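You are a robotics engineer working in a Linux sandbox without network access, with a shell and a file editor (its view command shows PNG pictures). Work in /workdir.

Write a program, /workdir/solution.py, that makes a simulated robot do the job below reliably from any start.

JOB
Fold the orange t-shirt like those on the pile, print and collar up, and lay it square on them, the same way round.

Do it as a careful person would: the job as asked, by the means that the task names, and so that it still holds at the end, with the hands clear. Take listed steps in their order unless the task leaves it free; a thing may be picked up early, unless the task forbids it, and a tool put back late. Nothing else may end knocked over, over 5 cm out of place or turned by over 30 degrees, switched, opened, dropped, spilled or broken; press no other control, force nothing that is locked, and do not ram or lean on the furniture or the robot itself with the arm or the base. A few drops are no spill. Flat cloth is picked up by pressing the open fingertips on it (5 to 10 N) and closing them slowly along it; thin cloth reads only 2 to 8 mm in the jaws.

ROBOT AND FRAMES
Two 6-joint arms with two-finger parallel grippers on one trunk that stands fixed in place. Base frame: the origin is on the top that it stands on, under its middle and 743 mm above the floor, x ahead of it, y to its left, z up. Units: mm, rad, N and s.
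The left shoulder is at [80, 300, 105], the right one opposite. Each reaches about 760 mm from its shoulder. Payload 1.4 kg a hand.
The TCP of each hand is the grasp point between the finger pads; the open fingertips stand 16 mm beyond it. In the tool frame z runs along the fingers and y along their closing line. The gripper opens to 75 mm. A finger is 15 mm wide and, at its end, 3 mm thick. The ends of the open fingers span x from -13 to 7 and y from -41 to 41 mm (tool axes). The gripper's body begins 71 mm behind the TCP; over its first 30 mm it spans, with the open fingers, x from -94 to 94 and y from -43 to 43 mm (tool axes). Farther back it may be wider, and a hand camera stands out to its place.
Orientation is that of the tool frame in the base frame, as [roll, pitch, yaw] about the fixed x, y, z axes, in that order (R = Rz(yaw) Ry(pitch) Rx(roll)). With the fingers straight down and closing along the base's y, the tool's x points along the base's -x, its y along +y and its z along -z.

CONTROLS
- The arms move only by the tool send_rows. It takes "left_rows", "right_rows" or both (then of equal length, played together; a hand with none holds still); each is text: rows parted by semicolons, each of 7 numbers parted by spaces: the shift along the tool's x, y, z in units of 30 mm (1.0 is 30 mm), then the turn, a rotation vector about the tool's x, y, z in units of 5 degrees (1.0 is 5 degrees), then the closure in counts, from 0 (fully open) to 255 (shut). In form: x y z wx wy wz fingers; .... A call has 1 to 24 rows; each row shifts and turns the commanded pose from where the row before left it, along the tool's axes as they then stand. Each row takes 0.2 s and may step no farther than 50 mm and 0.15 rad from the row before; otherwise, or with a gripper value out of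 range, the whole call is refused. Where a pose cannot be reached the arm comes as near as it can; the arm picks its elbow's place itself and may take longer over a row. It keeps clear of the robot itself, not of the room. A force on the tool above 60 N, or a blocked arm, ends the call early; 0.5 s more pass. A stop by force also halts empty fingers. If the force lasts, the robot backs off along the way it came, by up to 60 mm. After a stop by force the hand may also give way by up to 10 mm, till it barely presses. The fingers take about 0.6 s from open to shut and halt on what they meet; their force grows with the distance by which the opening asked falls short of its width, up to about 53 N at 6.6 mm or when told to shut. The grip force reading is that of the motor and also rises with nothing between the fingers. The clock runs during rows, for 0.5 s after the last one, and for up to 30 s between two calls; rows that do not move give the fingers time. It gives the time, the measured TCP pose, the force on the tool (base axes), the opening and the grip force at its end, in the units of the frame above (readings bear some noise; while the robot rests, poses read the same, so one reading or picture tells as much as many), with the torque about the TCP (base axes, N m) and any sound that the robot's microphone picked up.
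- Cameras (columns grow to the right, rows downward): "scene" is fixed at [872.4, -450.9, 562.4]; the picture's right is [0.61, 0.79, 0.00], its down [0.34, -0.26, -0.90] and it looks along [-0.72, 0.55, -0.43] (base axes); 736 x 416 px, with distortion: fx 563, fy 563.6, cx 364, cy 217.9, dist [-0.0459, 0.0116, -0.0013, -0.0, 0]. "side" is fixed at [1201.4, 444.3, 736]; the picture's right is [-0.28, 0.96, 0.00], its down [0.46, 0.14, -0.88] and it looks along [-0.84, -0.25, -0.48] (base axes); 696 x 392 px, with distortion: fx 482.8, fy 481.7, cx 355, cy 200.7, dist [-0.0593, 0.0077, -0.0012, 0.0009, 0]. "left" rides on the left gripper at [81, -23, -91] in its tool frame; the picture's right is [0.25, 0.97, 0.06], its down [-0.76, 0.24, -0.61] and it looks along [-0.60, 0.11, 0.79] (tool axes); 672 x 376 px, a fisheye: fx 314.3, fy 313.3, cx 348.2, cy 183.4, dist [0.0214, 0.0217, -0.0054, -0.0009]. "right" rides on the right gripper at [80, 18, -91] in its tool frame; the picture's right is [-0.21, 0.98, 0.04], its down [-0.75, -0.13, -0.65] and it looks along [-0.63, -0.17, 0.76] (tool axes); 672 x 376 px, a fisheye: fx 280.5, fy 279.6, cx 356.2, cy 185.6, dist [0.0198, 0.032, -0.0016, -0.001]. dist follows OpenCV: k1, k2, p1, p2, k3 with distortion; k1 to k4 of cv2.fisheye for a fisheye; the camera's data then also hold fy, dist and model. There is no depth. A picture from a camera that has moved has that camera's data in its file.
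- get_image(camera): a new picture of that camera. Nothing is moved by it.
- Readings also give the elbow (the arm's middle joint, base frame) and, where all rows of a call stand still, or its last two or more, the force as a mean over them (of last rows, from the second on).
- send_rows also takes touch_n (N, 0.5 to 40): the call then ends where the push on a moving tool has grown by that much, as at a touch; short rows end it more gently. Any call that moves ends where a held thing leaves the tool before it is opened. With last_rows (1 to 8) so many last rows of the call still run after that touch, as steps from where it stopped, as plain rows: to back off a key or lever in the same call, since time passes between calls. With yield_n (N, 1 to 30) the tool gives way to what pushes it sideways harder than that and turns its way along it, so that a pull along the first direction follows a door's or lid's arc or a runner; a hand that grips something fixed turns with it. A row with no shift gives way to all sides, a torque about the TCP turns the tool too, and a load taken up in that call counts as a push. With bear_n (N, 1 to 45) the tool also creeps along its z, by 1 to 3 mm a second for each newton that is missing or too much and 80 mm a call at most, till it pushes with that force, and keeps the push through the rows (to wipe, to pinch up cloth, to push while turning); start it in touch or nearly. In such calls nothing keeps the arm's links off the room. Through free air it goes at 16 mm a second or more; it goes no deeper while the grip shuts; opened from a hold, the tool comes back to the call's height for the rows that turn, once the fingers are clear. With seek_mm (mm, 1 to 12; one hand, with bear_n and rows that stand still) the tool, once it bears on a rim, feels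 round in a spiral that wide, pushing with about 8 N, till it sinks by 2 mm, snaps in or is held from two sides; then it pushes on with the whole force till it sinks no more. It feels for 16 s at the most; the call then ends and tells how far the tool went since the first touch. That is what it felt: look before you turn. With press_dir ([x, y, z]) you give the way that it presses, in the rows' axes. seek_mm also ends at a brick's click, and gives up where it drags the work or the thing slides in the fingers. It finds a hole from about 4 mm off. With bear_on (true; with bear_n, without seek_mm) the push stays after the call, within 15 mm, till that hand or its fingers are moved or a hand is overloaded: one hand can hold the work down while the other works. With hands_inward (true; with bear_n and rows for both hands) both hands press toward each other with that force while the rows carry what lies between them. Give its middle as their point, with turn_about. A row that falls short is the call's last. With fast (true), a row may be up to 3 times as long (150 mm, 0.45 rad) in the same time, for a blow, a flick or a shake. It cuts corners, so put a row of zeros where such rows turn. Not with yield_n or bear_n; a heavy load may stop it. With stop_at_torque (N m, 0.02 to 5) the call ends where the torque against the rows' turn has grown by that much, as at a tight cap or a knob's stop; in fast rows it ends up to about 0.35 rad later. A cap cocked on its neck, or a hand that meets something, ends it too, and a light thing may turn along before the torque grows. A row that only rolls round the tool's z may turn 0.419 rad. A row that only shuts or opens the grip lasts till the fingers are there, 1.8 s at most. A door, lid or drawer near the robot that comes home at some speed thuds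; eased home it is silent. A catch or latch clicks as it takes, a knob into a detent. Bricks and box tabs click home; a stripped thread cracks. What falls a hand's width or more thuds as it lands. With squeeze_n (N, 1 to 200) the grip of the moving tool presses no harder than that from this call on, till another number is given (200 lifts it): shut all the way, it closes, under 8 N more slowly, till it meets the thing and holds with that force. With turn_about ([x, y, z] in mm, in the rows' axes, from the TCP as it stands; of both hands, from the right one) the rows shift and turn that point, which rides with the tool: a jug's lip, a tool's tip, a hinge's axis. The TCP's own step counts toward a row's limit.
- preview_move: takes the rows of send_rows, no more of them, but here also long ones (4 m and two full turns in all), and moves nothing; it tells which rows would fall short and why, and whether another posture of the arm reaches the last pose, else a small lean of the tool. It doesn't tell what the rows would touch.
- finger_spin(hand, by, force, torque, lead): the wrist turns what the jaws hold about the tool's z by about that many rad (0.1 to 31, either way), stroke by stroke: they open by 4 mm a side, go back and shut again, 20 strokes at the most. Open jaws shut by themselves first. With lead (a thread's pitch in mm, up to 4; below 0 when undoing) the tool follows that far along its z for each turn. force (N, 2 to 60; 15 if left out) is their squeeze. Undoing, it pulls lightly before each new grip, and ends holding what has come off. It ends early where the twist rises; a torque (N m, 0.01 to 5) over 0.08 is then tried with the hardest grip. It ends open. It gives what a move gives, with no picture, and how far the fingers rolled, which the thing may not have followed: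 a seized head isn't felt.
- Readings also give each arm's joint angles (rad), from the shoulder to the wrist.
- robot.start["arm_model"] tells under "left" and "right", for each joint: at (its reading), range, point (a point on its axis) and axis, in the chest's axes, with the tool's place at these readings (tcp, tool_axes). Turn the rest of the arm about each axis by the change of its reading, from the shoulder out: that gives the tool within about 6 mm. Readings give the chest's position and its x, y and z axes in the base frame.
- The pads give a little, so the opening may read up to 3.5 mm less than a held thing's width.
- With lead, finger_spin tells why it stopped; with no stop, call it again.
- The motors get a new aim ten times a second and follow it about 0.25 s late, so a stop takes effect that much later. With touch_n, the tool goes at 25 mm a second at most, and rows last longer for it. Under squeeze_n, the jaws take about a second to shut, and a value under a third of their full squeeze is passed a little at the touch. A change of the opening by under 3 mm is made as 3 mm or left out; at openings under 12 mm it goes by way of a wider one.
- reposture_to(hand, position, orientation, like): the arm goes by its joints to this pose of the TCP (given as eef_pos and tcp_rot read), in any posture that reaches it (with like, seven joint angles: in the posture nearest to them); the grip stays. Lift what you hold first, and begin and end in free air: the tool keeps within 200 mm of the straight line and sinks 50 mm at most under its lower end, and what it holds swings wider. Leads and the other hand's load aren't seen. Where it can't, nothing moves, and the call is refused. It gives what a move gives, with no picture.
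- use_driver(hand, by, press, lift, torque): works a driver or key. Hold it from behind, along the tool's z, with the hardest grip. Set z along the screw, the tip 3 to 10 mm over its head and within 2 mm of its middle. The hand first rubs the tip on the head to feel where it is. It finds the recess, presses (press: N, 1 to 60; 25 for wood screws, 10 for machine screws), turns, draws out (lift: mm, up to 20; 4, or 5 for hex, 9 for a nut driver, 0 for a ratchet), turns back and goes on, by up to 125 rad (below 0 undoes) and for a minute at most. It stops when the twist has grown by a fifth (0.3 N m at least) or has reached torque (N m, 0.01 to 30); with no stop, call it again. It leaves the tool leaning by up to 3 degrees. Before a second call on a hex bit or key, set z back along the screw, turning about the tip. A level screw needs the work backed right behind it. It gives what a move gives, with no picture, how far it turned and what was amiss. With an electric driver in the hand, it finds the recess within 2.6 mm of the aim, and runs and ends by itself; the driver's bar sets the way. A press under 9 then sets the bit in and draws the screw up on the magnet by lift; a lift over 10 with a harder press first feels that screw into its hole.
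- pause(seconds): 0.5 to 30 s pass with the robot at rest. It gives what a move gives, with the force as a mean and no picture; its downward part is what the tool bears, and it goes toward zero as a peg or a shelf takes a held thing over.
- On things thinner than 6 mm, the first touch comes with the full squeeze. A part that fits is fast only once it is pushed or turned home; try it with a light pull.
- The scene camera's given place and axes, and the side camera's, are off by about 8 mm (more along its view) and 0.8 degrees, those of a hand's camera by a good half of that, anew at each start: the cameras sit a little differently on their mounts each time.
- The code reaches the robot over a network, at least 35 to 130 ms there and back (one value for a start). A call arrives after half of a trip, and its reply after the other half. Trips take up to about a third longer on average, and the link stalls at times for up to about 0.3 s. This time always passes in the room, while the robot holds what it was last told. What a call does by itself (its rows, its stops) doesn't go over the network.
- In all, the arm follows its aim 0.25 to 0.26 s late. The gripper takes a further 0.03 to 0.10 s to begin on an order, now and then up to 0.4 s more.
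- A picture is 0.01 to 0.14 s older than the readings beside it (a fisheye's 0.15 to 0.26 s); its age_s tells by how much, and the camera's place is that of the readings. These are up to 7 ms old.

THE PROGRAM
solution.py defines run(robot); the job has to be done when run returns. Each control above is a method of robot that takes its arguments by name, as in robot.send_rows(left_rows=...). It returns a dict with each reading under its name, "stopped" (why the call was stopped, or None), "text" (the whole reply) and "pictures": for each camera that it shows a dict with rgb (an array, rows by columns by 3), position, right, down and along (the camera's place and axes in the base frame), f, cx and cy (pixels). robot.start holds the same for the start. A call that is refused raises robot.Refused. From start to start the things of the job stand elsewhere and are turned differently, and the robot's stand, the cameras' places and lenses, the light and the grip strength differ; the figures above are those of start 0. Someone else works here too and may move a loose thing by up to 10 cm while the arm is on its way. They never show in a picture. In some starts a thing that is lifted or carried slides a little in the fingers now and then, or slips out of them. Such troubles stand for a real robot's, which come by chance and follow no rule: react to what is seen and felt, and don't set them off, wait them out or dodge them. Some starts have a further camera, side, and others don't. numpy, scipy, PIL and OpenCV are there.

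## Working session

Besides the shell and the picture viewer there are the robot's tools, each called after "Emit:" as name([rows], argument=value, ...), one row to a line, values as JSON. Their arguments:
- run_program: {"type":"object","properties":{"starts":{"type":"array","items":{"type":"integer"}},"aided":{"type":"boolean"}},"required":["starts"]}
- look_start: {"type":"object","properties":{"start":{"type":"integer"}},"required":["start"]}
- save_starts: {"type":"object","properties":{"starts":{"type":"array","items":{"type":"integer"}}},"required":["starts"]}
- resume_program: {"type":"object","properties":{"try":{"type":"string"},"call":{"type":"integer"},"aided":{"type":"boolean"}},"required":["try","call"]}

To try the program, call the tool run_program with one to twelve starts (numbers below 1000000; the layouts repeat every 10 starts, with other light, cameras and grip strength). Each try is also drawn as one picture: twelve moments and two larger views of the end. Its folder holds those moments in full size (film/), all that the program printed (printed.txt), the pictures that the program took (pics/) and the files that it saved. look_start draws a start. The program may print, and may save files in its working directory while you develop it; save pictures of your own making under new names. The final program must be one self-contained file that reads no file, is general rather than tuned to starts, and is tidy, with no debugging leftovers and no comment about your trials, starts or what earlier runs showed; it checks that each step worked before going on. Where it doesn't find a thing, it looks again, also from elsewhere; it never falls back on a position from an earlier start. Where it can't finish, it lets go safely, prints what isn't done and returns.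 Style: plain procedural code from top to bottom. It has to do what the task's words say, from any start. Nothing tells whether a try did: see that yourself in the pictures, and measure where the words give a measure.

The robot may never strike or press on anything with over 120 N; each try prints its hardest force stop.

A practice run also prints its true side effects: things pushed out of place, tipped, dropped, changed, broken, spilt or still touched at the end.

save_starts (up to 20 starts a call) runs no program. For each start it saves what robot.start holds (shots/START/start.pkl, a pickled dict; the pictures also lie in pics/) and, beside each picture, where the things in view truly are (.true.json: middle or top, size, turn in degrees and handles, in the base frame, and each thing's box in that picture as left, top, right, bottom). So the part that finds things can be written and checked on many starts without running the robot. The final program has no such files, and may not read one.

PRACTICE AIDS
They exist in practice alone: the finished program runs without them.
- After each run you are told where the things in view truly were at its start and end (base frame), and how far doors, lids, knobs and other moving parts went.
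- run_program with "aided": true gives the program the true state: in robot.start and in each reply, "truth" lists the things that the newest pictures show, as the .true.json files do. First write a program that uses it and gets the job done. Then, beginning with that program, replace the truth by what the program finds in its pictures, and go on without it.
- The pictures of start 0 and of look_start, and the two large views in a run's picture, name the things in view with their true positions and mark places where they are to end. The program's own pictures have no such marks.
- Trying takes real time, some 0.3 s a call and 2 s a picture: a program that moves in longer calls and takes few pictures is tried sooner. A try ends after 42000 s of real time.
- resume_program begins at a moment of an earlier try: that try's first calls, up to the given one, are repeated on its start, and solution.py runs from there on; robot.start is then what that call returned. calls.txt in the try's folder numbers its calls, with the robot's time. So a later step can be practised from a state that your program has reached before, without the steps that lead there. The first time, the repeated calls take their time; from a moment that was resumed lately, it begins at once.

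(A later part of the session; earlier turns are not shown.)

```bash
cd /workdir; cat src/e_grip.py
```

```text
# ---------------------------------------------------------------- gripping and leading cloth

PRESS = 7.0
SLIDE_PRESS = 3.5
BITE = 24.0
THINNEST = 1.1
OBSTACLE_HEIGHT = 72.0
HOVER = 55.0
COURSE = 13


def tool_axes(closing, lean=0.0):
    """Fingers down and closing along this heading, then leaned about the closing line."""
    return turn(np.multiply.outer(closing, UP)) @ [[0, 1, 0], [1, 0, 0], [0, 0, -1]] @ turn(np.multiply.outer(lean, AXES[1]))


def pinch_axes(out, twists, twist_cost=1.0, dip=0.0):
    """The tool axes that can pinch an edge which faces the heading `out`, and their costs. The closing line dips outward by an angle."""
    flip, twist, lean = np.array(list(itertools.product((0, np.pi), twists, np.linspace(-0.8, 0.8, 9)))).T
    axes = turn(np.r_[left_of(heading(out)), 0] * dip) @ tool_axes(out + flip + twist, lean)
    return axes, twist_cost * twist ** 2 + 0.7 * lean ** 2 + 12 * np.maximum(np.abs(lean) - 0.45, 0) ** 2


def make_grip(tips, opening, axes, turns=0.0, out=(0, 0), shares=((1.0, 0.0),)):
    """A grip: the fingertips' course with the hand's turn at each place, and the heading of the edge that is pinched.

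    axes gives the tool axes to choose from, with their costs; shares gives parts of the turns that will do, with theirs.
    """
    return {"tips": np.array(tips), "turns": np.zeros_like(tips) + turns, "opening": opening, "axes": axes, "out": np.array(out),
            "shares": shares, "thickness": THINNEST}


def check_points(grip):
    """A few places and turns of a grip: over its start, there with the fingers still open, along its course, and over its end."""
    picks = np.r_[0, 0, np.linspace(0, len(grip["tips"]) - 1, 7).round(), -1].astype(int)
    tips = grip["tips"][picks]
    tips[:2, :2] += 0.5 * grip["opening"] * grip["out"]
    tips[[0, -1], 2] += HOVER
    return tips, grip["turns"][picks]


def obstacle_gap(rig, balls):
    """How far the balls stay from all that may stand on the table."""
    beside, over = sample(PLAN, rig["free"], balls[..., :2], -50), balls[..., 2] - rig["table"] - OBSTACLE_HEIGHT
    return (np.where((beside > 0) & (over > 0), np.hypot(beside, over), np.maximum(beside, over)) - balls[..., 3]).min(-1)


def tightest(rig, balls):
    """An arm's least gap to the robot itself, the table, and things on it."""
    low = (balls[..., WRIST_AND_PALM, 2] - balls[..., WRIST_AND_PALM, 3]).min(-1) - rig["table"]
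    return np.minimum.reduce([own_gap(balls) - 10, 2 * low + 10, obstacle_gap(rig, balls[..., FROM_WRIST, :])])


def crowding(rig, balls):
    """A cost for an arm that comes close to anything, or to where walls may be."""
    return (np.minimum(tightest(rig, balls) - 18, 0) / 12) ** 2 + (np.minimum(room_gap(rig, balls), 0) / 200) ** 2


def hand_choices(rig, hand, grip, count):
    """The best ways in which this hand can make a grip: costs, the grip with tool axes R and its turns, balls at the check points."""
    (axes, costs), (shares, more) = grip["axes"], np.array(grip["shares"]).T
    tips, turns = check_points(grip)
    for failed in (plan[hand] for plan in rig["failed"] if hand in plan):
        nearness = np.exp(-np.sum((failed["tips"][0] - grip["tips"][0]) ** 2) / 70 ** 2)
        costs = costs + 12 * nearness * np.maximum((axes * failed["R"]).sum((1, 2)) - 2.8, 0)
    q = inverse(hand, tips, turn(shares[:, None, None] * turns) @ axes[:, None, None]).reshape(-1, len(tips), 6)
    costs = np.add.outer(costs, more).ravel() + (overreach(q[:, 1:3], 0.05).max(1) / 0.06) ** 2 + 8 * (overreach(q[:, 1:-1]) ** 2).sum(1)
    best = np.argsort(costs)[:3 * count]
    balls = arm_balls(hand, nearest_possible(hand, tips, q[best])).astype(np.float32)
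    costs = costs[best] + crowding(rig, balls).sum(1)
    order = np.argsort(costs)[:count]
    grips = [{**grip, "R": axes[k // len(shares)], "turns": shares[k % len(shares)] * grip["turns"]} for k in best[order]]
    return costs[order], grips, balls[order]


def plan_grips(rig, grips, count=16):
    """Ways to share one or two grips among the hands, the cheapest first: (cost, each hand's grip)."""
    plans = []
    for order in itertools.permutations(HANDS, len(grips)):
        if grips[0].get("hand", order[0]) != order[0]:
            continue
        costs, choices, balls = zip(*(hand_choices(rig, hand, grip, count) for hand, grip in zip(order, grips)))
        total = costs[0]
        if len(grips) == 2:
            total = np.add.outer(*costs) + (np.minimum(arms_gap(grips, balls[0][:, None], balls[1][None]) - 35, 0) / 12) ** 2
        for picks in np.ndindex(total.shape):
            plans.append((total[picks], {hand: choice[k] for hand, choice, k in zip(order, choices, picks)}))
    return sorted(plans, key=lambda plan: plan[0])


def course_joints(rig, hand, grip, tips, turns, q=None, level=0.0):
    way = []
    for tip, G in zip(tips, turn(turns)):
        q = joints_for(rig, hand, tip, G @ grip["R"], q, level)
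        way.append(q)
    return np.array(way)


def arms_gap(grips, first, second):
    """The least gap between two arms' balls, at the check points at which both are at work."""
    return gap(first, second)[..., :min(grip.get("stays", COURSE) for grip in grips)].min(-1)


def workable(rig, plans, limit):
    """Some plans under a cost limit that keep the arms clear of everything, the cheapest first: cost, plan and motor angles."""
    for cost, plan in [plans[k] for k in (0, 1, 2, 3, 5, 7, 11, 16, 24, 36, 54, 80, 120) if k < len(plans) and plans[k][0] < limit]:
        ways = {hand: course_joints(rig, hand, grip, *check_points(grip)) for hand, grip in plan.items()}
        balls = [arm_balls(hand, way) for hand, way in ways.items()]
        if min(tightest(rig, b).min() for b in balls) > 0 and (len(balls) == 1 or arms_gap(plan.values(), *balls) > 12):
            yield cost, plan, ways


def choose(rig, plans, limit):
    """The cheapest of the plans that the robot can follow, or None if all of those cost more than the limit."""
    for _, plan, ways in workable(rig, plans, limit):
        if within_reach(rig, ways):
            return plan
        rig["failed"].append(plan)
    return None


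def approach(rig, goals, openings):
    """Brings hands to the given motor angles, two of them from apart. A hand without a goal is parked."""
    first = apart({hand: goals.get(hand, parked(rig, hand)) for hand in HANDS})
    return travel(rig, first, openings) and follow(rig, {hand: [(q, openings[hand])] for hand, q in goals.items()})


def pressing(hand, q, force):
    """The motor angles that make the soft joints press the fingertips down with this force."""
    places, frames = link_frames(hand, q)
    tip = places[5] + frames[5] @ (TCP + TIP)
    torques = np.cross(np.einsum("jab,jb->ja", frames, AXES), tip - places) @ (-force * UP)
    return np.clip(q + torques / STIFFNESS, Q_LOW - 0.02, Q_HIGH + 0.02)


def pinch_joints(rig, hand, grip, opening, height):
    """Motor angles at which the inner finger stands over the grip's place, whatever the opening, and the lower one so high."""
    R = grip["R"]
    span = R[:, 1] * np.sign(R[:2, 1] @ grip["out"]) * max(opening - 5, 0)
    return joints_for(rig, hand, grip["tips"][0] + np.r_[span[:2], abs(span[2])] / 2 + height * UP, R, level=300)


def touch_down(rig, plan, force):
    """Brings the open fingertips down on their places. Returns how much higher than reckoned each hand met them, or None."""
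    openings = {hand: grip["opening"] for hand, grip in plan.items()}
    stops = [(height, 0) for height in (HOVER + 10, 40, 20, 6)] + [(-1, 0.3), (-2, 0.7), (-3, 1.0)]
    ways = {hand: [(pressing(hand, pinch_joints(rig, hand, grip, grip["opening"], height), share * force), grip["opening"]) for height, share in stops]
            for hand, grip in plan.items()}
    if not approach(rig, {hand: way[0][0] for hand, way in ways.items()}, openings) or not follow(rig, ways) or disturbed(rig, rig["free"] > 0, 10):
        return None
    return {hand: tip_pose(rig, hand, read_joints(rig["reply"], hand))[0][2] - abs(grip["R"][2, 1]) * grip["opening"] / 2 - grip["tips"][0, 2]
            for hand, grip in plan.items()}


def pinch(rig, plan):
    """Presses the open fingertips down astride the edges, and sweeps the outer fingers in. Tells whether all hands hold cloth."""
    felt = touch_down(rig, plan, PRESS)
    if not felt:
        return False
    shares = [*np.linspace(1, 0, int(max(grip["opening"] for grip in plan.values()) / 5) + 1), 0]
    ways = {hand: [(pressing(hand, pinch_joints(rig, hand, grip, share * grip["opening"], felt[hand]), PRESS + 0.1 * (k % 2)), share * grip["opening"])
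                   for k, share in enumerate(shares)] for hand, grip in plan.items()}
    return follow(rig, ways) and all(holding(rig, hand, grip["thickness"]) for hand, grip in plan.items())


def holding(rig, hand, thickness=THINNEST):
    """Whether the hand's fingers stand as far apart as the cloth that they should hold is thick."""
    return rig["reply"][hand + "_gripper_width"] > thickness


def lead(rig, plan, part):
    """Leads the gripped cloth along a part of its course. Tells whether it is still held."""
    ways = {hand: [(q, 0.0) for q in course_joints(rig, hand, grip, grip["tips"][part], grip["turns"][part], rig["joints"][hand])]
            for hand, grip in plan.items()}
    return follow(rig, ways) and all(holding(rig, hand) for hand in plan)


def let_go(rig, hands, opening=28.0):
    """Opens the fingers and draws them out of the cloth the way they point."""
    ways = {}
    for hand in hands:
        q, ways[hand] = read_joints(rig["reply"], hand), []
        tip, R = tip_pose(rig, hand, q)
        upper = R[:, 1] * R[2, 1]
        for share, back, lift in ((0.5, 0.2, 0), (1, 0.5, 0), (1, 3, 0), (1, 14, 0), (1, 28, 4), (1, 36, 30), (1, 36, 60)):
            q = joints_for(rig, hand, tip + upper * share * opening / 2 - back * R[:, 2] + lift * UP, R, q)
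            ways[hand].append((q, share * opening))
    follow(rig, ways)
    step_apart(rig)


def slide_grip(rig, places, angles, opening):
    """A press on the cloth that is then slid through these places and turned through these angles."""
    tips = np.c_[places, np.full(len(places), rig["table"] + 2)]
    return make_grip(tips, opening, pinch_axes(0, np.arange(8) * np.pi / 8, 0.0), np.outer(angles - angles[0], UP))


def progress(rig, plan):
    """The place of their course at which the hands stand."""
    poses = {hand: tip_pose(rig, hand, read_joints(rig["reply"], hand)) for hand in plan}
    return sum(np.linalg.norm(grip["tips"] - poses[hand][0], axis=1) + 30 * np.linalg.norm(turn(grip["turns"]) @ grip["R"] - poses[hand][1], axis=(1, 2))
               for hand, grip in plan.items()).argmin()


def slide(rig, plan):
    """Presses open fingertips lightly on the cloth and slides it along. Returns the place of the course that they came to."""
    felt, reached = touch_down(rig, plan, SLIDE_PRESS), 0
    if felt:
        ways = {hand: course_joints(rig, hand, grip, grip["tips"] + felt[hand] * UP, grip["turns"], level=300) for hand, grip in plan.items()}
        ways = {hand: [(pressing(hand, q, SLIDE_PRESS), plan[hand]["opening"]) for q in way] for hand, way in ways.items()}
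        reached = COURSE - 1 if follow(rig, ways, pace=0.6) else progress(rig, plan)
    if reached < COURSE - 1:
        rig["failed"].append(plan)
    rise(rig, plan)
    return reached


def rise(rig, hands):
    """Lifts the hands straight up from where they are."""
    ways = {}
    for hand in hands:
        q = read_joints(rig["reply"], hand)
        tip, R = tip_pose(rig, hand, q)
        ways[hand] = [(joints_for(rig, hand, tip + height * UP, R, q), rig["opening"][hand]) for height in (0, 6, 30, 60)]
    follow(rig, ways)
    step_apart(rig)
```

```bash
cd /workdir; cat src/d_find.py
```

```text
# ---------------------------------------------------------------- finding the table, the shirt and the pile

PLAN = make_grid([350, 0], 900, 5.0)
OWN = make_grid([0, 0], 290, 2.0)
BOARD_RIM = 18.0
FOOT_PLATE = (42.0, 105.0)

# Half the outline of a shirt, from the hem to the neck: along its length and across it, from the middle of its body.
HALF_SHIRT = np.array([[-200, 151], [30, 152], [17, 187], [102, 240], [149, 160], [190, 62], [201, 51], [191, 28], [188, 1]], float)
SHIRT = np.r_[HALF_SHIRT, HALF_SHIRT[::-1] * [1, -1]]
CORNERS = ((-165, 116), (-20, 116), (82, 182), (145, 70))


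def spot(thing, local):
    """Base-frame places of points given along and across a thing."""
    ahead = heading(thing["angle"])
    return thing["centre"] + thing["scale"] * np.asarray(local, float) @ [ahead, left_of(ahead)]


def local_of(thing, xy):
    ahead = heading(thing["angle"])
    return (np.asarray(xy) - thing["centre"]) @ np.column_stack([ahead, left_of(ahead)]) / thing["scale"]


def pose_of(thing):
    return np.r_[thing["centre"], thing["angle"]]


def moved(thing, pose):
    return {**thing, "centre": pose[:2], "angle": pose[2]}


def with_maps(thing, chart):
    """The thing with maps of its cloth and of its height in its own frame."""
    cloth, height = (sample(chart["grid"], chart[name], spot(thing, OWN["xy"])) for name in ("cloth", "height"))
    return {**thing, "chart": chart, "cloth": cloth > 0.5, "height": height}


def edge_from(thing, local, toward):
    """Where the cloth ends, going from a point of the thing in a direction; all in the thing's own frame."""
    ray = np.asarray(local, float) + np.arange(0, 260.0)[:, None] * unit(toward)
    outside = sample(OWN, thing["cloth"], ray) < 0.5
    return ray[outside.argmax() if outside.any() else -1]


def along_outline(corners, step):
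    return np.vstack([np.linspace(a, b, int(np.linalg.norm(b - a) / step) + 1, endpoint=False) for a, b in zip(corners, np.roll(corners, -1, 0))])


def filled(grid, corners):
    cells = ((corners - grid["corner"]) / grid["step"])[:, ::-1]
    return cv2.fillPoly(np.zeros(grid["xy"].shape[:2], np.uint8), [cells.round().astype(np.int32)], 1) > 0


def depth_in(mask, step):
    """How far each cell lies inside the mask; below zero outside it."""
    return step * np.where(mask, ndimage.distance_transform_edt(mask) - 0.5, 0.5 - ndimage.distance_transform_edt(~mask))


def joined_to(mask, seeds):
    labels = ndimage.label(mask)[0]
    return mask & np.isin(labels, labels[seeds & mask])


def steep_part(rig, view):
    return np.linalg.norm(PLAN["xy"] - view["place"][:2], axis=2) < 2.4 * (view["place"][2] - rig["table"])


def table_seen(rig, view):
    """The cells of the plan in which the view shows bare table top. Its colour is the greenest that is common around the cloth."""
    steep = steep_part(rig, view)
    cloth = morph((from_above(view, "cloth", PLAN, rig["table"]) > 0.5) & steep, cv2.MORPH_OPEN, 9)
    bare = (from_above(view, "bare", PLAN, rig["table"]) > 0.99) & steep
    redness, yellowness, brightness = tones(from_above(view, "rgb", PLAN, rig["table"]))
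    greenness = yellowness - redness
    ring = morph(cloth, cv2.MORPH_DILATE, 12) & bare & (redness < view["orange"] - 0.53)
    if ring.sum() < 200:
        return np.zeros_like(bare)
    ring &= greenness > np.percentile(greenness[ring], 80) - 0.12
    red, yellow, bright, green = (np.median(layer[ring]) for layer in (redness, yellowness, brightness, greenness))
    table = bare & (redness < red + 0.1) & (yellowness > yellow - 0.2) & (greenness > green - 0.13) & (np.abs(brightness - bright) < 0.5)
    return joined_to(morph(table, cv2.MORPH_OPEN, 1), ring)


def draw_plan(rig, views, known=False):
    """Notes where the views show table, cloth and other things, and from that the part of the room that has no walls.

    known: the cells that were free table before.
    """
    table = np.any([table_seen(rig, view) for view in views], 0)
    cloth, bare = (sum(from_above(view, layer, PLAN, rig["table"]) * steep_part(rig, view) for view in views) for layer in ("cloth", "bare"))
    rig["top"] = (known | table) & ~morph((bare > 1.9) & (cloth < 0.1) & ~table & table.any(), cv2.MORPH_OPEN, 3)
    rig["cloth"] = cloth > 0.5 + bare
    balls = np.vstack([arm_balls(hand, q) for hand, q in rig["first"].items()])
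    rims = balls[:, None, :2] + (balls[:, None, 3:] + 25) * heading(np.arange(16) * np.pi / 8).T
    inner = morph(morph(rig["top"] | morph(rig["cloth"], cv2.MORPH_OPEN, 12), cv2.MORPH_CLOSE, 8), cv2.MORPH_ERODE, 6)
    cameras = [view["place"][:2] for view in views]
    rig["room"] = ConvexHull(np.vstack([*rims, PLAN["xy"][inner], cameras, *rig["fixed"].values()])).equations


def widest_patch(mask):
    """The middle of the widest patch in a mask of the plan, and half its width."""
    depth = depth_in(mask, PLAN["step"])
    deepest = joined_to(depth > depth.max() - 15, depth == depth.max())
    return PLAN["xy"][deepest].mean(0).astype(float), depth.max()


def nearer_hand(xy):
    return min(HANDS, key=lambda hand: np.linalg.norm(xy - BASE[hand]))


def look_around(rig, hand, centre, stands, z=0.0):
    """Views of a place. A stand gives the aim's and the camera's offsets (outward, sideways), the camera's height and the roll."""
    sign = 1.0 if rig["joints"][hand][5] + 0.001 * BASE[hand][1] > 0 else -1.0
    out = unit(centre - BASE[hand])
    axes = np.array([out, sign * left_of(out)])
    return [look(rig, hand, [*(centre + np.array(aim) @ axes), z], [*(centre + np.array(eye) @ axes), height], sign * roll)
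            for aim, eye, height, roll in stands]


WIDE_STANDS = [((0, 90), (0, 70), 450, 1.9), ((0, -90), (0, -90), 450, 1.9)]
VARIED_STANDS = [((40, 50), (60, 120), 260, 1.2), ((60, 0), (-40, 0), 240, 0.0), ((-60, 0), (-120, 0), 240, -0.3),
                 ((0, -50), (0, -120), 260, -1.2), ((0, -70), (0, -60), 420, -1.9), ((0, 90), (0, 80), 420, -1.9)]
NEAR_STANDS = [((0, 0), (-20, 110), 400, 1.9), ((0, 0), (-190, 0), 390, 1.9), ((0, 0), (-20, -110), 400, 1.9), ((0, 0), (40, 0), 350, 1.9)]


def survey(rig):
    """Finds the cloth, and calibrates both arms on its weave. Returns the views that were taken, and the cloth's middle."""
    start = rig["robot"].start
    views = [make_view({**rig, "reply": start}, camera, picture) for camera, picture in start["pictures"].items()]
    draw_plan(rig, views)
    searches = [np.array(xy, float) for xy in ((330, 80), (330, -80), (380, 330), (380, -330))]
    for attempt in range(7):
        centre, radius = widest_patch(rig["cloth"])
        if radius < (110 if attempt else 50):
            centre = searches[attempt % len(searches)]
        views += look_around(rig, nearer_hand(centre), centre, WIDE_STANDS)
        draw_plan(rig, views)
        centre, radius = widest_patch(rig["cloth"])
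        if radius < 110:
            continue
        near = nearer_hand(centre)
        views = look_around(rig, OTHER[near], centre, WIDE_STANDS + VARIED_STANDS)
        views += look_around(rig, near, centre, WIDE_STANDS + VARIED_STANDS)
        views += [take_view(rig, camera) for camera in rig["fixed"]]
        grid = make_grid(centre, 190, 1.4)
        marks = [weave_marks(rig, view, grid, CLOTH_TOP) for view in views]
        richest = np.argsort([-len(m["xy"]) for m in marks])[:2]
        pairs = {(min(i, j), max(i, j)) for i in range(len(views)) for j in (*richest, 0, 8, max(i - 1, 0)) if i != j}
        ties = [link for i, j in sorted(pairs) for link in tie(marks[i], marks[j], CLOTH_TOP, 1.5, 110)]
        if len(ties) >= 15:
            calibrate(rig, ties)
            if np.percentile([link["miss"] for link in ties], 90) < 1.3 and max(np.abs(v["play"] / PLAY_SPREAD).max() for v in views) < 4:
                draw_plan(rig, views)
                return views, widest_patch(rig["cloth"])[0]
        for flaws in rig["flaws"].values():
            flaws[:] = 0
        views = views[-4:]
    raise Unfinished("no shirt was found lying open on the table")


def fresh_map(rig, views, centre, half, height):
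    """A map of cloth that is about `height` high, with the views first brought into agreement on it."""
    grid = make_grid(centre, min(half, 200), 1.3)
    marks = [weave_marks(rig, view, grid, height) for view in views]
    ties = [link for a, b in itertools.combinations(marks, 2) for link in tie(a, b, height, min(2 * height - 8, 40), 30)]
    if ties:
        calibrate(rig, ties, play_only=True)
    return cloth_map(rig, views, centre, half, height)


def fit_outline(grid, depth, outline_of, x, extra=lambda x: []):
    """The values x, near the given ones, for which the points outline_of(x) lie best on the edge of a mask; and the misfit."""
    def misses(step):
        return np.r_[sample(grid, depth, outline_of(x + step - 100), -60), extra(x + step - 100)]

    for softness in (25, 4):
        fit = least_squares(misses, np.full(len(x), 100.0), loss="cauchy", f_scale=softness, diff_step=0.005, max_nfev=30)
        x = x + fit.x - 100
    return x, fit.cost


def fit_shirt(chart, sides, near=None):
    """Lays the outline of a shirt, folded in to about `sides` (right, left), on the map. near: the shirt as it was last known."""
    grid = chart["grid"]
    rim = along_outline(SHIRT, 6)
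    rim = rim[(rim[:, 1] > sides[0] + 15) & (rim[:, 1] < sides[1] - 15)]
    creases = np.array([[v, side] for side in sides if abs(side) < 150 for v in range(-180, 170, 20)]).reshape(-1, 2)
    depth = depth_in(chart["cloth"], grid["step"])
    middle = grid["xy"][joined_to(depth > 0.6 * depth.max(), depth == depth.max())].mean(0)

    def posed(x):
        return {"centre": x[:2], "angle": x[2] / 200, "scale": near["scale"] if near else np.clip(1 + x[3] / 200, 0.85, 1.2)}

    def points(x):
        wider = np.sign(creases[:, 1]) * (x[3] + x[4] * creases[:, 0] / 200)
        return spot(posed(x), np.r_[rim, creases + np.outer(wider, [0, 1])])

    angles = near["angle"] + np.array([-0.5, 0, 0.5]) if near else np.arange(12) * np.pi / 6
    fits = [fit_outline(grid, depth, points, np.r_[middle, 200 * a, 0, 0], lambda x: 0.2 * x[3:]) for a in angles]
    shirt = posed(min(fits, key=lambda fit: fit[1])[0])
    outline = np.c_[SHIRT[:, 0], np.clip(SHIRT[:, 1], *sides)]
    inside = filled(grid, spot(shirt, outline))
    cloth = joined_to(ndimage.binary_fill_holes(morph(chart["cloth"], cv2.MORPH_OPEN, 2)), inside)
    return with_maps({**shirt, "sides": list(sides), "outline": outline, "covered": cloth[inside].mean()}, {**chart, "cloth": cloth})


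def find_flaps(shirt):
    """The large parts that lie turned over on the shirt, by side (-1 or 1): where the tip of each lies, and where it belongs.

    Such a flap is the mirror image of a part that is missing from the outline.
    """
    flaps = {}
    labels, count = ndimage.label(morph(filled(OWN, shirt["outline"]) & ~shirt["cloth"], cv2.MORPH_OPEN, 6))
    for missing in (labels == label + 1 for label in range(count)):
        crease, part = OWN["xy"][morph(missing, cv2.MORPH_DILATE, 1) & shirt["cloth"]], OWN["xy"][missing]
        if len(crease) < 30:
            continue
        middle = crease.mean(0)
        out = np.linalg.svd(crease - middle)[2][1]
        out *= np.sign((part.mean(0) - middle) @ out)
        home = max(along_outline(SHIRT, 6), key=lambda point: point @ out - 5 * max(np.linalg.norm(part - point, axis=1).min(), 12))
        length, side = (home - middle) @ out, np.sign(home[1])
        tip = home - (2 * length - 14) * out
        on, beside = (np.median(sample(OWN, shirt["height"], tip + np.outer(np.arange(*span), out))) for span in ((10, length - 14), (-30, -8)))
        if length > 50 and on > beside + 3.5 and abs(shirt["sides"][int(side > 0)]) > 150:
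            flaps[side] = tip, home
    return flaps


def packet_outline(length, width):
    half = np.array([[-length / 2, width / 2], [length / 2 - 20, width / 2], [length / 2 - 6, 64], [length / 2, 50], [length / 2 - 7, 28], [length / 2 - 8, 1]])
    return np.r_[half, half[::-1] * [1, -1]]


def fit_packet(chart, lowest, angle=None):
    """The folded shirt in the map that rises over `lowest`, or None. angle: about where its collar points, if that is known.

    The collar lies at the end that the print leaves free.
    """
    grid, warmth = chart["grid"], sum(tones(chart["rgb"])[:2])
    cloth = ndimage.binary_fill_holes(morph(chart["cloth"], cv2.MORPH_CLOSE, 4))
    depth = depth_in(ndimage.binary_fill_holes(morph(cloth & (chart["height"] > lowest), cv2.MORPH_CLOSE, 12)), grid["step"])
    if depth.max() < 45:
        return None
    core = joined_to(depth > 30, depth == depth.max())
    body = cloth & (depth_in(core, grid["step"]) > -75) & ~morph(cloth & (chart["height"] < lowest), cv2.MORPH_OPEN, 6)
    body = joined_to(morph(body, cv2.MORPH_OPEN, 3), core)
    depth = depth_in(body, grid["step"])
    ink = grid["xy"][(warmth < 0.82 * np.median(warmth[core])) & (depth > 20)]
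    corners = len(packet_outline(1, 1))
    blend = np.array([np.eye(corners)[k] * t + np.eye(corners)[k - 1] * (1 - t) for k in range(corners)
                      for t in (np.linspace(0.15, 0.85, 16) if k in (0, 1, corners - 1) else [0.5])])

    def posed(x):
        size = np.clip(x[3:], 115, 280)
        return {"centre": x[:2], "angle": x[2] / 100, "scale": 1.0, "size": size, "outline": packet_outline(*size)}

    def print_area(x):
        along, across = local_of(posed(x), ink).T
        return np.where((along < posed(x)["size"][0] / 2 - 78) & (np.abs(across) < 62), 1, -2).sum() * grid["step"] ** 2

    fits = [fit_outline(grid, depth, lambda x: spot(posed(x), blend @ posed(x)["outline"]), np.r_[grid["xy"][core].mean(0), 100 * a, 195, 165])
            for a in (np.arange(8) * np.pi / 4 if angle is None else angle + np.array([-0.4, 0, 0.4]))]
    x = min(fits, key=lambda fit: fit[1] - print_area(fit[0]))[0]
    beyond = (np.abs(local_of(posed(x), grid["xy"][body])) - posed(x)["size"] / 2).max()
    top, peak = np.percentile(chart["height"][core], [50, 95])
    return with_maps({**posed(x), "top": top, "peak": peak, "beyond": beyond, "print": print_area(x)}, {**chart, "cloth": body})


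def pile_part(rig, grid, margin):
    """The cells of a grid that the pile covers, with a margin."""
    return (np.abs(local_of(rig["pile"], grid["xy"])) < rig["pile"]["size"] / 2 + margin).all(2)


def note_free(rig, thing):
    """Notes how far each place lies inside the part of the table that holds nothing but this thing, and how far from robot and pile."""
    under = sample(OWN, thing["cloth"], local_of(thing, PLAN["xy"])) > 0.5
    rig["top"] = rig["top"] | morph(under, cv2.MORPH_ERODE, 4)
    standing = pile_part(rig, PLAN, BOARD_RIM) | (np.linalg.norm(PLAN["xy"], axis=2) < MAST_BALLS[0, 3])
    for base in BASE.values():
        standing |= (np.abs(PLAN["xy"] - base) < FOOT_PLATE).all(2)
    rig["free"] = depth_in(morph(rig["top"] | under, cv2.MORPH_CLOSE, 4) & ~standing, PLAN["step"])
    rig["clear"] = depth_in(~standing, PLAN["step"])


def watch(rig):
    """Keeps the fixed cameras' views of the table as it has just been mapped."""
    rig["watched"] = [take_view(rig, camera) for camera in rig["fixed"]]


def disturbed(rig, part, height):
    """Whether the fixed cameras show that cloth of about this height has been moved since, in a part of the plan."""
    changes = []
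    for before in rig["watched"]:
        views = before, take_view(rig, before["camera"])
        cloth, bare = ([from_above(view, layer, PLAN, rig["table"] + height) > 0.9 for view in views] for layer in ("cloth", "bare"))
        changes.append(morph((cloth[0] & bare[1] | bare[0] & cloth[1]) & part, cv2.MORPH_OPEN, 1).sum() * PLAN["step"] ** 2)
    if max(changes) > 500: print("changes", changes)
    return max(changes, default=0) > 3000


def see_folded(rig, centre, height, lowest, angle=None):
    """The folded shirt that lies about there and about so high, or None. The camera follows it if it lies aside."""
    for _ in range(3):
        views = look_around(rig, nearer_hand(centre), centre, NEAR_STANDS, height)
        chart = fresh_map(rig, views, centre, 190, height)
        if lowest < 10:
            chart["cloth"] &= ~pile_part(rig, chart["grid"], 8)
            draw_plan(rig, views, rig["top"])
        packet = fit_packet(chart, lowest, angle)
        if packet is None or np.linalg.norm(packet["centre"] - centre) < 45:
            break
        centre = packet["centre"]
    return packet


def find_pile(rig, views, shirt):
    """Notes the pile of folded shirts, which is looked for in these views first, and then all round the shirt."""
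    aside = np.abs(local_of(shirt, PLAN["xy"]) / (np.abs(shirt["outline"]).max(0) - [0, 60])).max(2) > 1
    aside &= ~morph(filled(PLAN, spot(shirt, shirt["outline"])), cv2.MORPH_DILATE, 4)
    for search in (None, (600, 300), (600, -300), (480, 560), (480, -560), (650, 0)):
        if search:
            views = look_around(rig, nearer_hand(search), np.array(search, float), WIDE_STANDS)
        cloth, bare = (sum(from_above(view, layer, PLAN, rig["table"] + 45) for view in views) for layer in ("cloth", "bare"))
        centre, radius = widest_patch(morph(cloth > 0.5 + bare, cv2.MORPH_CLOSE, 4) & aside & (np.linalg.norm(PLAN["xy"], axis=2) < 950))
        pile = see_folded(rig, centre, 48, 28) if radius > 35 else None
        if pile and pile["print"] > 1500 and 130 < pile["size"][1] < pile["size"][0] < 240:
            rig["pile"] = pile
            return
    raise Unfinished("the pile of folded shirts was not found")


def see_shirt(rig, shirt):
    """The shirt as it lies now, near where it was thought to be."""
    for _ in range(3):
        views = [view for hand in HANDS for view in look_around(rig, hand, shirt["centre"], WIDE_STANDS)]
        folds = sum(abs(side) < 150 for side in shirt["sides"])
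        chart = fresh_map(rig, views, shirt["centre"], 300, 8 + 5 * folds)
        chart["cloth"] &= ~pile_part(rig, chart["grid"], 8)
        before, shirt = shirt["centre"], fit_shirt(chart, shirt["sides"], shirt)
        if np.linalg.norm(shirt["centre"] - before) < 50:
            break
    if shirt["covered"] < 0.65:
        raise Unfinished("the shirt has lost its shape")
    draw_plan(rig, views, rig["top"])
    note_free(rig, shirt)
    watch(rig)
    return {**shirt, "flaps": find_flaps(shirt)}


def see_packet(rig, packet):
    """The folded shirt as it lies on the table now, near where it was thought to be."""
    centre, angle = packet["centre"], packet["angle"]
    packet = see_folded(rig, centre, 30, 3, angle) or see_folded(rig, centre + [-40, 0], 30, 3, angle)
    if packet is None:
        raise Unfinished("the folded shirt was lost from sight")
    note_free(rig, packet)
    watch(rig)
    return packet


def find_things(rig):
    """Finds the table, the pile and the shirt. Returns the shirt."""
    views, centre = survey(rig)
    high = [view for view in views if view["camera"] in HANDS and view["place"][2] > 350]
    shirt = fit_shirt(cloth_map(rig, high[:2] + high[-2:], centre, 300, CLOTH_TOP), (-300, 300))
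    find_pile(rig, views, shirt)
    shirt = see_shirt(rig, shirt)
    rig["shape"] = shirt["cloth"]
    return shirt
```

```bash
cd /workdir; cat src/c_move.py; cat dev/mk.py; cat dev/ed.py
```

```text
# ---------------------------------------------------------------- moving the arms

PARKED = np.array([0.0, 0.0, 1.65, 1.35, 0.0, 0.0])
TRAVEL_HEIGHT = 115.0


def settle(rig, hand):
    """Makes the arm's command agree with where it stands, so that rows start from a known pose."""
    reply = rig["reply"]
    rig["joints"][hand] = read_joints(reply, hand)
    rig["unsettled"].discard(hand)
    try:
        rig["reply"] = rig["robot"].reposture_to(hand=hand, position=list(reply[hand + "_eef_pos"]), orientation=list(reply[hand + "_tcp_rot"]))
    except rig["robot"].Refused:
        print("The %s arm goes on from its readings." % hand)


def rows_text(hand, q, way):
    """Rows that lead the tool from the motor angles q through the (motor angles, opening) entries of a way."""
    p, R = forward(hand, q)
    rows = []
    for q, opening in way:
        p1, R1 = forward(hand, q)
        step = [*(R.T @ (p1 - p) / 30), *(np.degrees(turn_of(R.T @ R1)) / 5)]
        rows.append(" ".join("%.5f" % v for v in step) + " %d" % round(np.clip(255 * (1 - opening / 75), 0, 255)))
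        p, R = p1, R1
    return ";".join(rows)


def stride(hand, a, b):
    """The length of the move from the motor angles a to b, in full rows, by its quickest part."""
    poses = [forward(hand, a + t * (b - a)) for t in np.linspace(0, 1, 7)]
    return 6 * max(max(np.linalg.norm(p1 - p) / 50, np.linalg.norm(turn_of(R.T @ R1)) / 0.15) for (p, R), (p1, R1) in zip(poses, poses[1:]))


def follow(rig, ways, pace=0.9):
    """Plays ways of equal length on one or both hands. Tells whether they ran to their end."""
    for hand in [hand for hand in ways if hand in rig["unsettled"] and rig["reply"][hand + "_eef_pos"][2] > 70]:
        settle(rig, hand)
    fine = {hand: [(rig["joints"][hand], rig["opening"][hand])] for hand in ways}
    for entries in zip(*ways.values()):
        count = int(max(stride(hand, fine[hand][-1][0], q) for hand, (q, _) in zip(ways, entries)) / pace) + 1
        for hand, (q, opening) in zip(ways, entries):
            last = fine[hand][-1][0]
            fine[hand] += [(last + (q - last) * (k + 1) / count, opening) for k in range(count)]
    for first in range(1, len(next(iter(fine.values()))), 24):
        parts = {hand: way[first:first + 24] for hand, way in fine.items()}
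        rows = {hand + "_rows": rows_text(hand, rig["joints"][hand], part) for hand, part in parts.items()}
        rig["reply"] = reply = rig["robot"].send_rows(**rows, **({"fast": True} if pace > 1 else {}))
        short = dict(re.findall(r"(left|right) hand out of reach[^:]*: row (\d+)", reply["text"]))
        for hand, part in parts.items():
            rig["joints"][hand], rig["opening"][hand] = part[min([len(part), *map(int, short.values())]) - 1]
            if reply["stopped"] or hand in short:
                rig["joints"][hand] = read_joints(reply, hand)
        if reply["stopped"] or short:
            rig["unsettled"].update(ways)
            return False
    return True


def within_reach(rig, ways):
    """Whether the robot would let the arms take these motor angles, one after the other."""
    rows = {}
    for hand, way in ways.items():
        q = rig["joints"][hand]
        rows[hand + "_rows"] = rows_text(hand, q, [(q, 40.0) for q in [*np.linspace(q, way[0], 9)[1:-1], *way]])
    try:
        text = rig["robot"].preview_move(**rows)["text"]
    except rig["robot"].Refused:
        return True
    return all(int(row) < 8 for listed in re.findall(r"fall short: row ([\d, ]+)", text) for row in listed.split(","))


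def narrowness(joints, ways):
    """A cost for ways that lead from these motor angles close by other parts of the robot."""
    passed = dict(joints)
    for hand, way in ways.items():
        stops = [joints[hand]] + [q for q, _ in way]
        passed[hand] = np.vstack([np.linspace(a, b, 8)[1:] for a, b in zip(stops, stops[1:])])
    return ((np.minimum(clearance(passed) - 35, 0) / 15) ** 4).sum()


def lifted_way(rig, hand, start, goal, opening):
    """A way between motor angles on which the fingertips stay over what stands on the table."""
    ends = [tip_pose(rig, hand, q)[0] for q in (start, goal)]
    way = []
    for t in (0.12, 0.35, 0.65, 0.9):
        q = start + t * (goal - start)
        tip, R = tip_pose(rig, hand, q)
        floor = min([rig["table"] + TRAVEL_HEIGHT] + [end[2] + np.linalg.norm((tip - end)[:2]) for end in ends])
        way.append((q if tip[2] >= floor else joints_for(rig, hand, np.r_[tip[:2], floor], R, q), opening))
    return way + [(goal, opening)]


def routes(rig, goals, openings):
    """Ways to the goals for both hands together, in turn, or by way of parking: their costs, and the ways of each stage."""
    singles = [{hand: q} for hand, q in goals.items()]
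    parking = [{hand: parked(rig, hand)} for hand in HANDS]
    rolling = [{hand: np.r_[parked(rig, hand)[:5], q[5]] for hand, q in goals.items()}]
    for before, after in itertools.product(([], parking + rolling, parking[::-1] + rolling), ([goals], singles, singles[::-1])):
        joints, cost, stages = dict(rig["joints"]), 0.0, []
        for stage in before + after:
            stages.append({hand: lifted_way(rig, hand, joints[hand], q, openings.get(hand, 0.0)) for hand, q in stage.items()})
            cost += 2 + narrowness(joints, stages[-1])
            joints.update(stage)
        yield cost, stages
        if cost < 2 * len(stages) + 2:
            return


def travel(rig, goals, openings=None):
    """Moves empty hands through free air. Where the robot stops them, they draw back and try another way. Tells whether they arrive."""
    for attempt in range(3):
        choices = sorted(routes(rig, goals, openings or {}), key=lambda route: route[0] - 3 * attempt * len(route[1]))
        if all(follow(rig, ways, pace=2.0) for ways in choices[0][1]):
            return True
        step_apart(rig)
    return False


def apart(joints):
    """Motor angles near the given ones, with the hands no lower, at which the arms stand clearer of each other and of the mast."""
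    nudges = np.array([[bearing, *lift, 0, 0, 0] for bearing in (0, -0.18, 0.18) for lift in ((0, 0), (-0.12, -0.03), (0, -0.2))])
    steps = dict(zip(HANDS, np.broadcast_arrays(nudges[:, None], nudges[None])))
    half, whole = ({hand: np.clip(q + share * steps[hand].reshape(-1, 6), Q_LOW, Q_HIGH) for hand, q in joints.items()} for share in (0.4, 1))
    effort = sum(np.abs(step).sum(-1).ravel() for step in steps.values())
    best = (np.minimum(clearance(half), 45) + np.minimum(clearance(whole), 55) - 15 * effort).argmax()
    return {hand: q[best] for hand, q in whole.items()}


def step_apart(rig):
    return follow(rig, {hand: [(q, rig["opening"][hand])] for hand, q in apart(rig["joints"]).items()})


def room_gap(rig, balls):
    """How far the balls stay inside the part of the room that is known to be free of walls."""
    return -(balls[..., :2] @ rig["room"][:, :2].T + rig["room"][:, 2] + balls[..., 3:]).max((-1, -2))


def rolling_gap(rig, hand, q):
    """The same for the arm and all that its camera sweeps when the hand rolls."""
    balls = arm_balls(hand, q)
    return room_gap(rig, np.r_[balls, [[*balls[HAND.start, :3], 140]]])


def parked(rig, hand):
    """The arm drawn in, and turned away from a wall if there may be one."""
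    for bearing in np.linspace(0, -0.5 * np.sign(BASE[hand][1]), 11):
        q = np.r_[bearing, PARKED[1:5], rig["joints"][hand][5]]
        if rolling_gap(rig, hand, q) > 0:
            break
    return q


def view_joints(rig, hand, target, eye, roll):
    """Motor angles that bring the hand's camera near the place `eye`, with the target in the part that the fingers leave free."""
    others = np.r_[MAST_BALLS, arm_balls(OTHER[hand], parked(rig, OTHER[hand]))]

    def misses(q):
        place, axes = camera_pose(rig, hand, q)
        ray = unit(axes.T @ (target - place))
        balls = arm_balls(hand, q)
        room = min(gap(balls, others) - 40, gap(balls[HAND], balls[UPPER_ARM]) - 30, rolling_gap(rig, hand, q),
                   (balls[HAND, 2] - balls[HAND, 3]).min() - TRAVEL_HEIGHT)
        return np.r_[(place - eye) / [200, 200, 70], 2 * ray[0], 4 * (ray[1] + 0.28), 2 * (q[5] - roll), min(room, 0) / 5]

    low = np.maximum(Q_LOW + 0.05, [-9, 0, 0.6, -9, -9, -9])
    guess = np.clip([angle_of(eye[:2] - BASE[hand]) / 2, 0.3, 1.2, 1.3, 0, roll], low + 0.01, Q_HIGH - 0.06)
    return least_squares(misses, guess, bounds=(low, Q_HIGH - 0.03), max_nfev=25, ftol=1e-3).x


def look(rig, hand, target, eye, roll):
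    """A view of the target by this hand's camera, with the other arm parked."""
    goals = {hand: view_joints(rig, hand, np.asarray(target, float), np.asarray(eye, float), roll), OTHER[hand]: parked(rig, OTHER[hand])}
    if not travel(rig, goals):
        raise Unfinished("the %s arm is blocked" % hand)
    rig["reply"] = rig["robot"].pause(seconds=0.5)
    return take_view(rig, hand)


def make_rig(robot):
    reply = robot.start
    fixed = {camera: np.array(picture["position"][:2]) for camera, picture in reply.get("pictures", {}).items() if camera not in HANDS}
    joints = {hand: read_joints(reply, hand) for hand in HANDS}
    return {"robot": robot, "reply": reply, "first": dict(joints), "joints": joints, "unsettled": set(HANDS), "fixed": fixed,
            "opening": {hand: reply[hand + "_gripper_width"] for hand in HANDS}, "mount": {}, "orange": {}, "table": -5.0, "failed": [], "slack": 22.0,
            "flaws": {**{hand: np.zeros(45) for hand in HANDS}, **{camera: np.zeros(6) for camera in fixed}}}
import sys,glob,json,os,pickle,zlib,base64
keys={tuple(int(round(v)) for v in json.load(open(f))['position']):int(f.split('/')[3]) for f in glob.glob('/workdir/shots/*/pics/000_scene.json')}
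text=''.join(open(f).read() for f in sorted(glob.glob('/workdir/src/*.py')))
names=[a for a in sys.argv[1:] if '=' not in a];o=dict(a.split('=',1) for a in sys.argv[1:] if '=' in a)
if names:
    text+=''.join(open(f'/workdir/dev/{n}.py').read() for n in ['spy']+names)+f'\nKEYS={keys}\n'
    cks=[]
    for c in filter(None,o.pop('ck','').split(',')):
        run,tag=c.split(':');L=pickle.load(open(f'/workdir/runs/{run}/log.pkl','rb'))
        i=[k for k,e in enumerate(L) if 'state' in e and tag in (e['tag'],str(e['call']))][-1]
        th={t['name']:t for e in L[:i] for t in sorted(e.get('truth') or [],key=lambda t:t['centre'][2])}
        cks.append({'clock':[e['reply']['clock'] for e in L[:i] if 'reply' in e][-1],**L[i],'truth':th})
    text+='CKS=%r\nP=%r\n'%(base64.b85encode(zlib.compress(pickle.dumps(cks))),{k:eval(v) for k,v in o.items()})
open('/workdir/solution.py','w').write(text)
import re,glob
def find(pat):
    f=[p for p in sorted(glob.glob('/workdir/src/*.py')) if pat in open(p).read()]; assert len(f)==1,(pat[:70],f); return f[0]
def sub(old,new):
    path=find(old);s=open(path).read(); assert s.count(old)==1,(path,old[:60],s.count(old)); open(path,'w').write(s.replace(old,new))
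def fn(name,new):
    path=find('def %s('%name);s=open(path).read()
    m=re.search(r'^def %s\(.*\n(?:(?:[ \t].*)?\n)*?(?=\n*(?:\S|\Z))'%name,s,re.M); assert m,name
    open(path,'w').write(s[:m.start()]+new.strip('\n')+'\n'+s[m.end():] if new.strip() else (s[:m.start()]+s[m.end():].lstrip('\n')).rstrip('\n')+'\n')
```

```bash
cd /workdir; cat dev/w.py; echo ------; cat dev/e9.py; echo -----; cat dev/spy.py; echo ----; cat dev/L.sh; cat dev/ev.py
```

```text
def bare(t): return {k: v for k, v in t.items() if k != 'chart'}
def brief(t): return t and '(%d,%d) %d' % (*t['centre'], np.degrees(wrap(t['angle']))) + ''.join(' %s %s' % (k, np.round(t[k], 2)) for k in ('scale', 'covered', 'size', 'top', 'peak', 'beyond', 'print') if k in t)
def mark(rig, tag, **more):
    rig['reply'] = rig['robot'].pause(seconds=0.5)
    if 'pile' in rig: rig['pile'] = bare(rig['pile'])
    checkpoint(rig, tag, **{k: bare(v) for k, v in more.items()}); LOG[-1]['clock'] = rig['reply']['clock']
def hook(name, before=None, after=None):
    f = globals()[name]
    def g(*a, **k):
        if before: before(*a, **k)
        r = f(*a, **k)
        if after: after(r, *a, **k)
        return r
    globals()[name] = g
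STAGE = ['flat']
def facts(tag):
    print('   ', tag, [(t['centre'], t.get('top_z')) for t in (LOG[-1].get('truth') or []) if 't-shirt' in t['name']])
def stage(n): STAGE[0] = TAG[0] = n
def saw(s, rig, *a):
    if not s: return print('saw nothing')
    keep_map(s['chart'], STAGE[0], [spot(s, s['outline'])] + ([spot(rig['pile'], rig['pile']['outline'])[[0, 1, -2, -1]]] if STAGE[0] == 'laid' else [])); say(rig, STAGE[0] + ' seen', []); print('   ', brief(s))
    if 'sides' in s: print('    edges', [[int(edge_from(s, (v, 0), (0, d))[1]) for v in (-180, -100, 0, 80, 150)] for d in (-1, 1)])
def chosen(p, rig, plans, limit):
    print('choose %.1f limit %.1f' % (plans[0][0], limit), p and ([round(c, 1) for c, x in plans if x is p], {h: (g['tips'][0][:2].round(), g['R'][:, 1], g['R'][:, 2]) for h, g in p.items()}))
hook('see_shirt', after=saw); hook('see_folded', after=saw); hook('choose', after=chosen)
hook('find_pile', lambda *a: stage('pile'), lambda *a: stage('flat'))
hook('check_pile', lambda *a: stage('laid'))
hook('best_place', after=lambda r, *a: print('best place %.1f' % r[0], brief(r[1])[:16]))
hook('slide', lambda *a: stage('slid'), lambda r, rig, *a: print('slide', r))
hook('pinch', after=lambda r, rig, plan: say(rig, 'pinch %s' % r, plan))
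hook('lead', after=lambda r, rig, plan, *a: (say(rig, 'lead %s' % r, plan), snap(rig, 'lead', ['scene', 'side']) if P.get('pics') else 0))
hook('fold', lambda *a: stage('fold'))
hook('choose_hold', after=lambda r, *a: print('hold', r))
hook('scoop', lambda rig, h, p, *a: mark(rig, 'scoop', packet=p), lambda r, rig, h, *a: (say(rig, 'scooped', [h['hand']]), snap(rig, 'scooped', ['scene', 'side', h['hand']]), facts('scooped')))
hook('lay', lambda rig, h, *a: say(rig, 'above', [h['hand']]), after=lambda r, rig, h, *a: (say(rig, 'laid', [h['hand']]), stage('laid')))
hook('fold_sides', lambda rig, s: mark(rig, 'flat', shirt=s))
hook('fold_half', lambda rig, s: mark(rig, 'strip', shirt=s))
hook('stack', lambda rig, p: mark(rig, 'packet', packet=p))
hook('stretch_grips', after=lambda r, rig, s: print('short %.0f slack %.0f area %d' % (r[0], rig['slack'], s['cloth'].sum())))
def lay_watch(rig, hold, place, top):
    if not P.get('steps'): return
    stops = laying_stops(hold, top)
    snap(rig, 'above', [hold['hand'], 'scene', 'side'])
hook('lay', lay_watch)
------

def main(rig):
    pop_variant(); K.update(P)
    job(rig['robot'])
-----


import time, pickle, builtins
T0 = time.time()
LOG = []
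TAG = ['']
TRUTH = {}
def print(*a):
    with open('dbg.txt', 'a') as f: builtins.print(*a, file=f)
np.set_printoptions(precision=2, suppress=True, linewidth=200)
class Spy:
    def __init__(s, robot):
        s.r = robot; s.start = robot.start; s.Refused = robot.Refused; s.last = robot.start; s.n = 0
        s.note(s.start)
        for c, p in s.start.get('pictures', {}).items(): s.keep(c, p, s.start)
    def note(s, r):
        for t in sorted(r.get('truth') or [], key=lambda t: t['centre'][2]): TRUTH[t['name']] = t
    def keep(s, c, p, r):
        p = dict(p); p['png'] = cv2.imencode('.jpg', np.asarray(p.pop('rgb'))[:, :, ::-1], [1, 97, cv2.IMWRITE_JPEG_SAMPLING_FACTOR, cv2.IMWRITE_JPEG_SAMPLING_FACTOR_444])[1]
        e = dict(tag=TAG[0], cam=c, pic=p, truth=r.get('truth'), call=s.n, reply={k: v for k, v in s.last.items() if k not in ('pictures', 'text', 'truth')})
        LOG.append(e)
    def __getattr__(s, name):
        def call(**k):
            r = getattr(s.r, name)(**k); s.n += 1; s.note(r)
            if name == 'get_image': s.keep(k['camera'], r['pictures'][k['camera']], r)
            elif name != 'preview_move':
                s.last = r
                notes = [l for l in r['text'].split('\n') if not l.startswith(('left_', 'right_', 'chest', 'clock')) and 'allow a turn' not in l and 'stops so far' not in l]
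                if (notes and name == 'send_rows') or r['stopped']: print('NOTE', s.n, name, r['stopped'], notes)
            return r
        return call
def dump(rig=None):
    if rig: LOG.append(dict(tag='rig', rig={k: v for k, v in rig.items() if k in ('flaws', 'mount', 'orange', 'table', 'fixed')}))
    pickle.dump(LOG, open('log.pkl', 'wb'))
def snap(rig, tag, cams=('scene', 'side')):
    old = TAG[0]; TAG[0] = tag
    for c in cams:
        try: rig['robot'].get_image(camera=c)
        except Exception as e: print('no pic', c)
    TAG[0] = old
def say(rig, tag, hands=HANDS):
    r = rig['reply']; TAG[0] = tag
    print('== %s call %d clock %.1f real %.0f' % (tag, rig['robot'].n, r['clock'], time.time() - T0))
    for h in hands:
        q = read_joints(r, h); tip = tip_pose(rig, h, q)[0]
        print('   ', h, tip.round(1), 'off', (tip - tip_pose(rig, h, rig['joints'][h])[0]).round(1), 'q', q, 'F', r[h + '_ft_force'], 'w', r[h + '_gripper_width'])
def variant(robot):
    return KEYS.get(tuple(np.round(robot.start['pictures']['scene']['position']).astype(int).tolist()), -1)
job, new_rig = run, make_rig
def run(robot):
    global make_rig
    rig = new_rig(Spy(robot)); make_rig = lambda r: rig
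    try: main(rig)
    except Exception:
        import traceback; print(traceback.format_exc()); builtins.print(traceback.format_exc()[-150:])
    dump(rig)
def keep_map(chart, tag, lines=()):
    LOG.append(dict(tag=tag, map=dict(corner=chart['grid']['corner'], step=chart['grid']['step'], cloth=np.packbits(chart['cloth']), height=chart['height'].astype('u1'),
        rgb=cv2.imencode('.jpg', chart['rgb'].astype('u1'), [1, 92])[1]), lines=[np.array(l) for l in lines], things=dict(TRUTH)))
def checkpoint(rig, tag, **more):
    import copy
    st = {k: copy.deepcopy(v) for k, v in rig.items() if k not in ('robot', 'reply')}
    LOG.append(dict(tag=tag, call=rig['robot'].n, state=st, more=more)); print('CHECKPOINT', tag, rig['robot'].n)
def restore(rig):
    import zlib, base64
    cks = pickle.loads(zlib.decompress(base64.b85decode(CKS)))
    ck = min(cks, key=lambda c: abs(c['clock'] - rig['reply']['clock']))
    rig.update(ck['state']); rig.setdefault('failed', []); TRUTH.update(ck['truth']); print('restored', ck['tag'], ck['call'], P)
    return ck['more']
def pop_variant():
    import fcntl
    with open('/workdir/dev/queue.txt', 'r+') as f:
        fcntl.flock(f, fcntl.LOCK_EX); lines = f.read().split('\n'); f.seek(0); f.truncate(); f.write('\n'.join(lines[1:]))
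    P.update(eval('dict(%s)' % lines[0])); print('variant', P)
----
# L.sh RUN START [from-pattern] [lines]
sed -n "/${3:-variant}/,\$p" /workdir/runs/$1_start$2/dbg.txt | grep -v "None \['stops so far" | sed 's/array//g;s/np.float64//g;s/out of reach, approached as far as the arm can//g;s/  */ /g;s/\. / /g;s/(\[/[/g;s/\])/]/g' | cut -c1-${W:-220} | head -${4:-40}
import re
from off import *
# ev.py RUN[,RUN] : true measures in the pile's frame
def quad(P,t):
    c=local_of(P,np.array(t['corners'])[:,:2]);m=c.mean(0);return c[np.argsort(np.arctan2(*(c-m).T[::-1]))]   # (-,-) (+,-) (+,+) (-,+)
for run in sys.argv[1].split(','):
  for d in sorted(glob.glob(f'/workdir/runs/{run}_*'),key=lambda s:s[-1]):
    L=pickle.load(open(d+'/log.pkl','rb'));txt=open(d+'/dbg.txt').read();T=truths(L)
    h=re.findall(r"hold \{(.*)\}",txt);laid=[e for e in L if 'map' in e and e['tag']=='laid']
    if not laid: print(d.split('start')[1],'not laid',re.findall(r'(?:Not done|Error): (.*)',txt));continue
    h=eval('{%s}'%h[-1],{'np':np,'array':np.array})
    l=laid[-1]['lines'][1];a0=angle_of(l[1]-l[0]);a=np.radians(T['shirt board']['yaw']+90);a+=np.pi*(abs(wrap(a-a0))>2);p=T['folded club t-shirt']
    P={'centre':np.array(p['centre'][:2]),'angle':a,'scale':1};o=T['orange club t-shirt'];q,r=quad(P,o),quad(P,p)
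    ang=lambda q:np.degrees(angle_of(q[1]+q[2]-q[0]-q[3]));f=lambda x:' '.join('%d'%round(v) for v in np.ravel(x))
    print('%4s'%d.split('start')[1],h['hand'][0],' '.join('%.1f'%h.get(k,9) for k in ('flip','skew','steep')),'| mean',f(local_of(P,o['centre'][:2])),'| neck',f(local_of(P,o['neck'][:2])),'| corners',', '.join(map(f,q)),'| turn',f(ang(q)),'| z',f([o['centre'][2]-p['top_z'],o['top_z']-p['top_z']]),'open',o['lies_open'],*(['| pile',', '.join(map(f,r))] if len(sys.argv)>2 else []))
```

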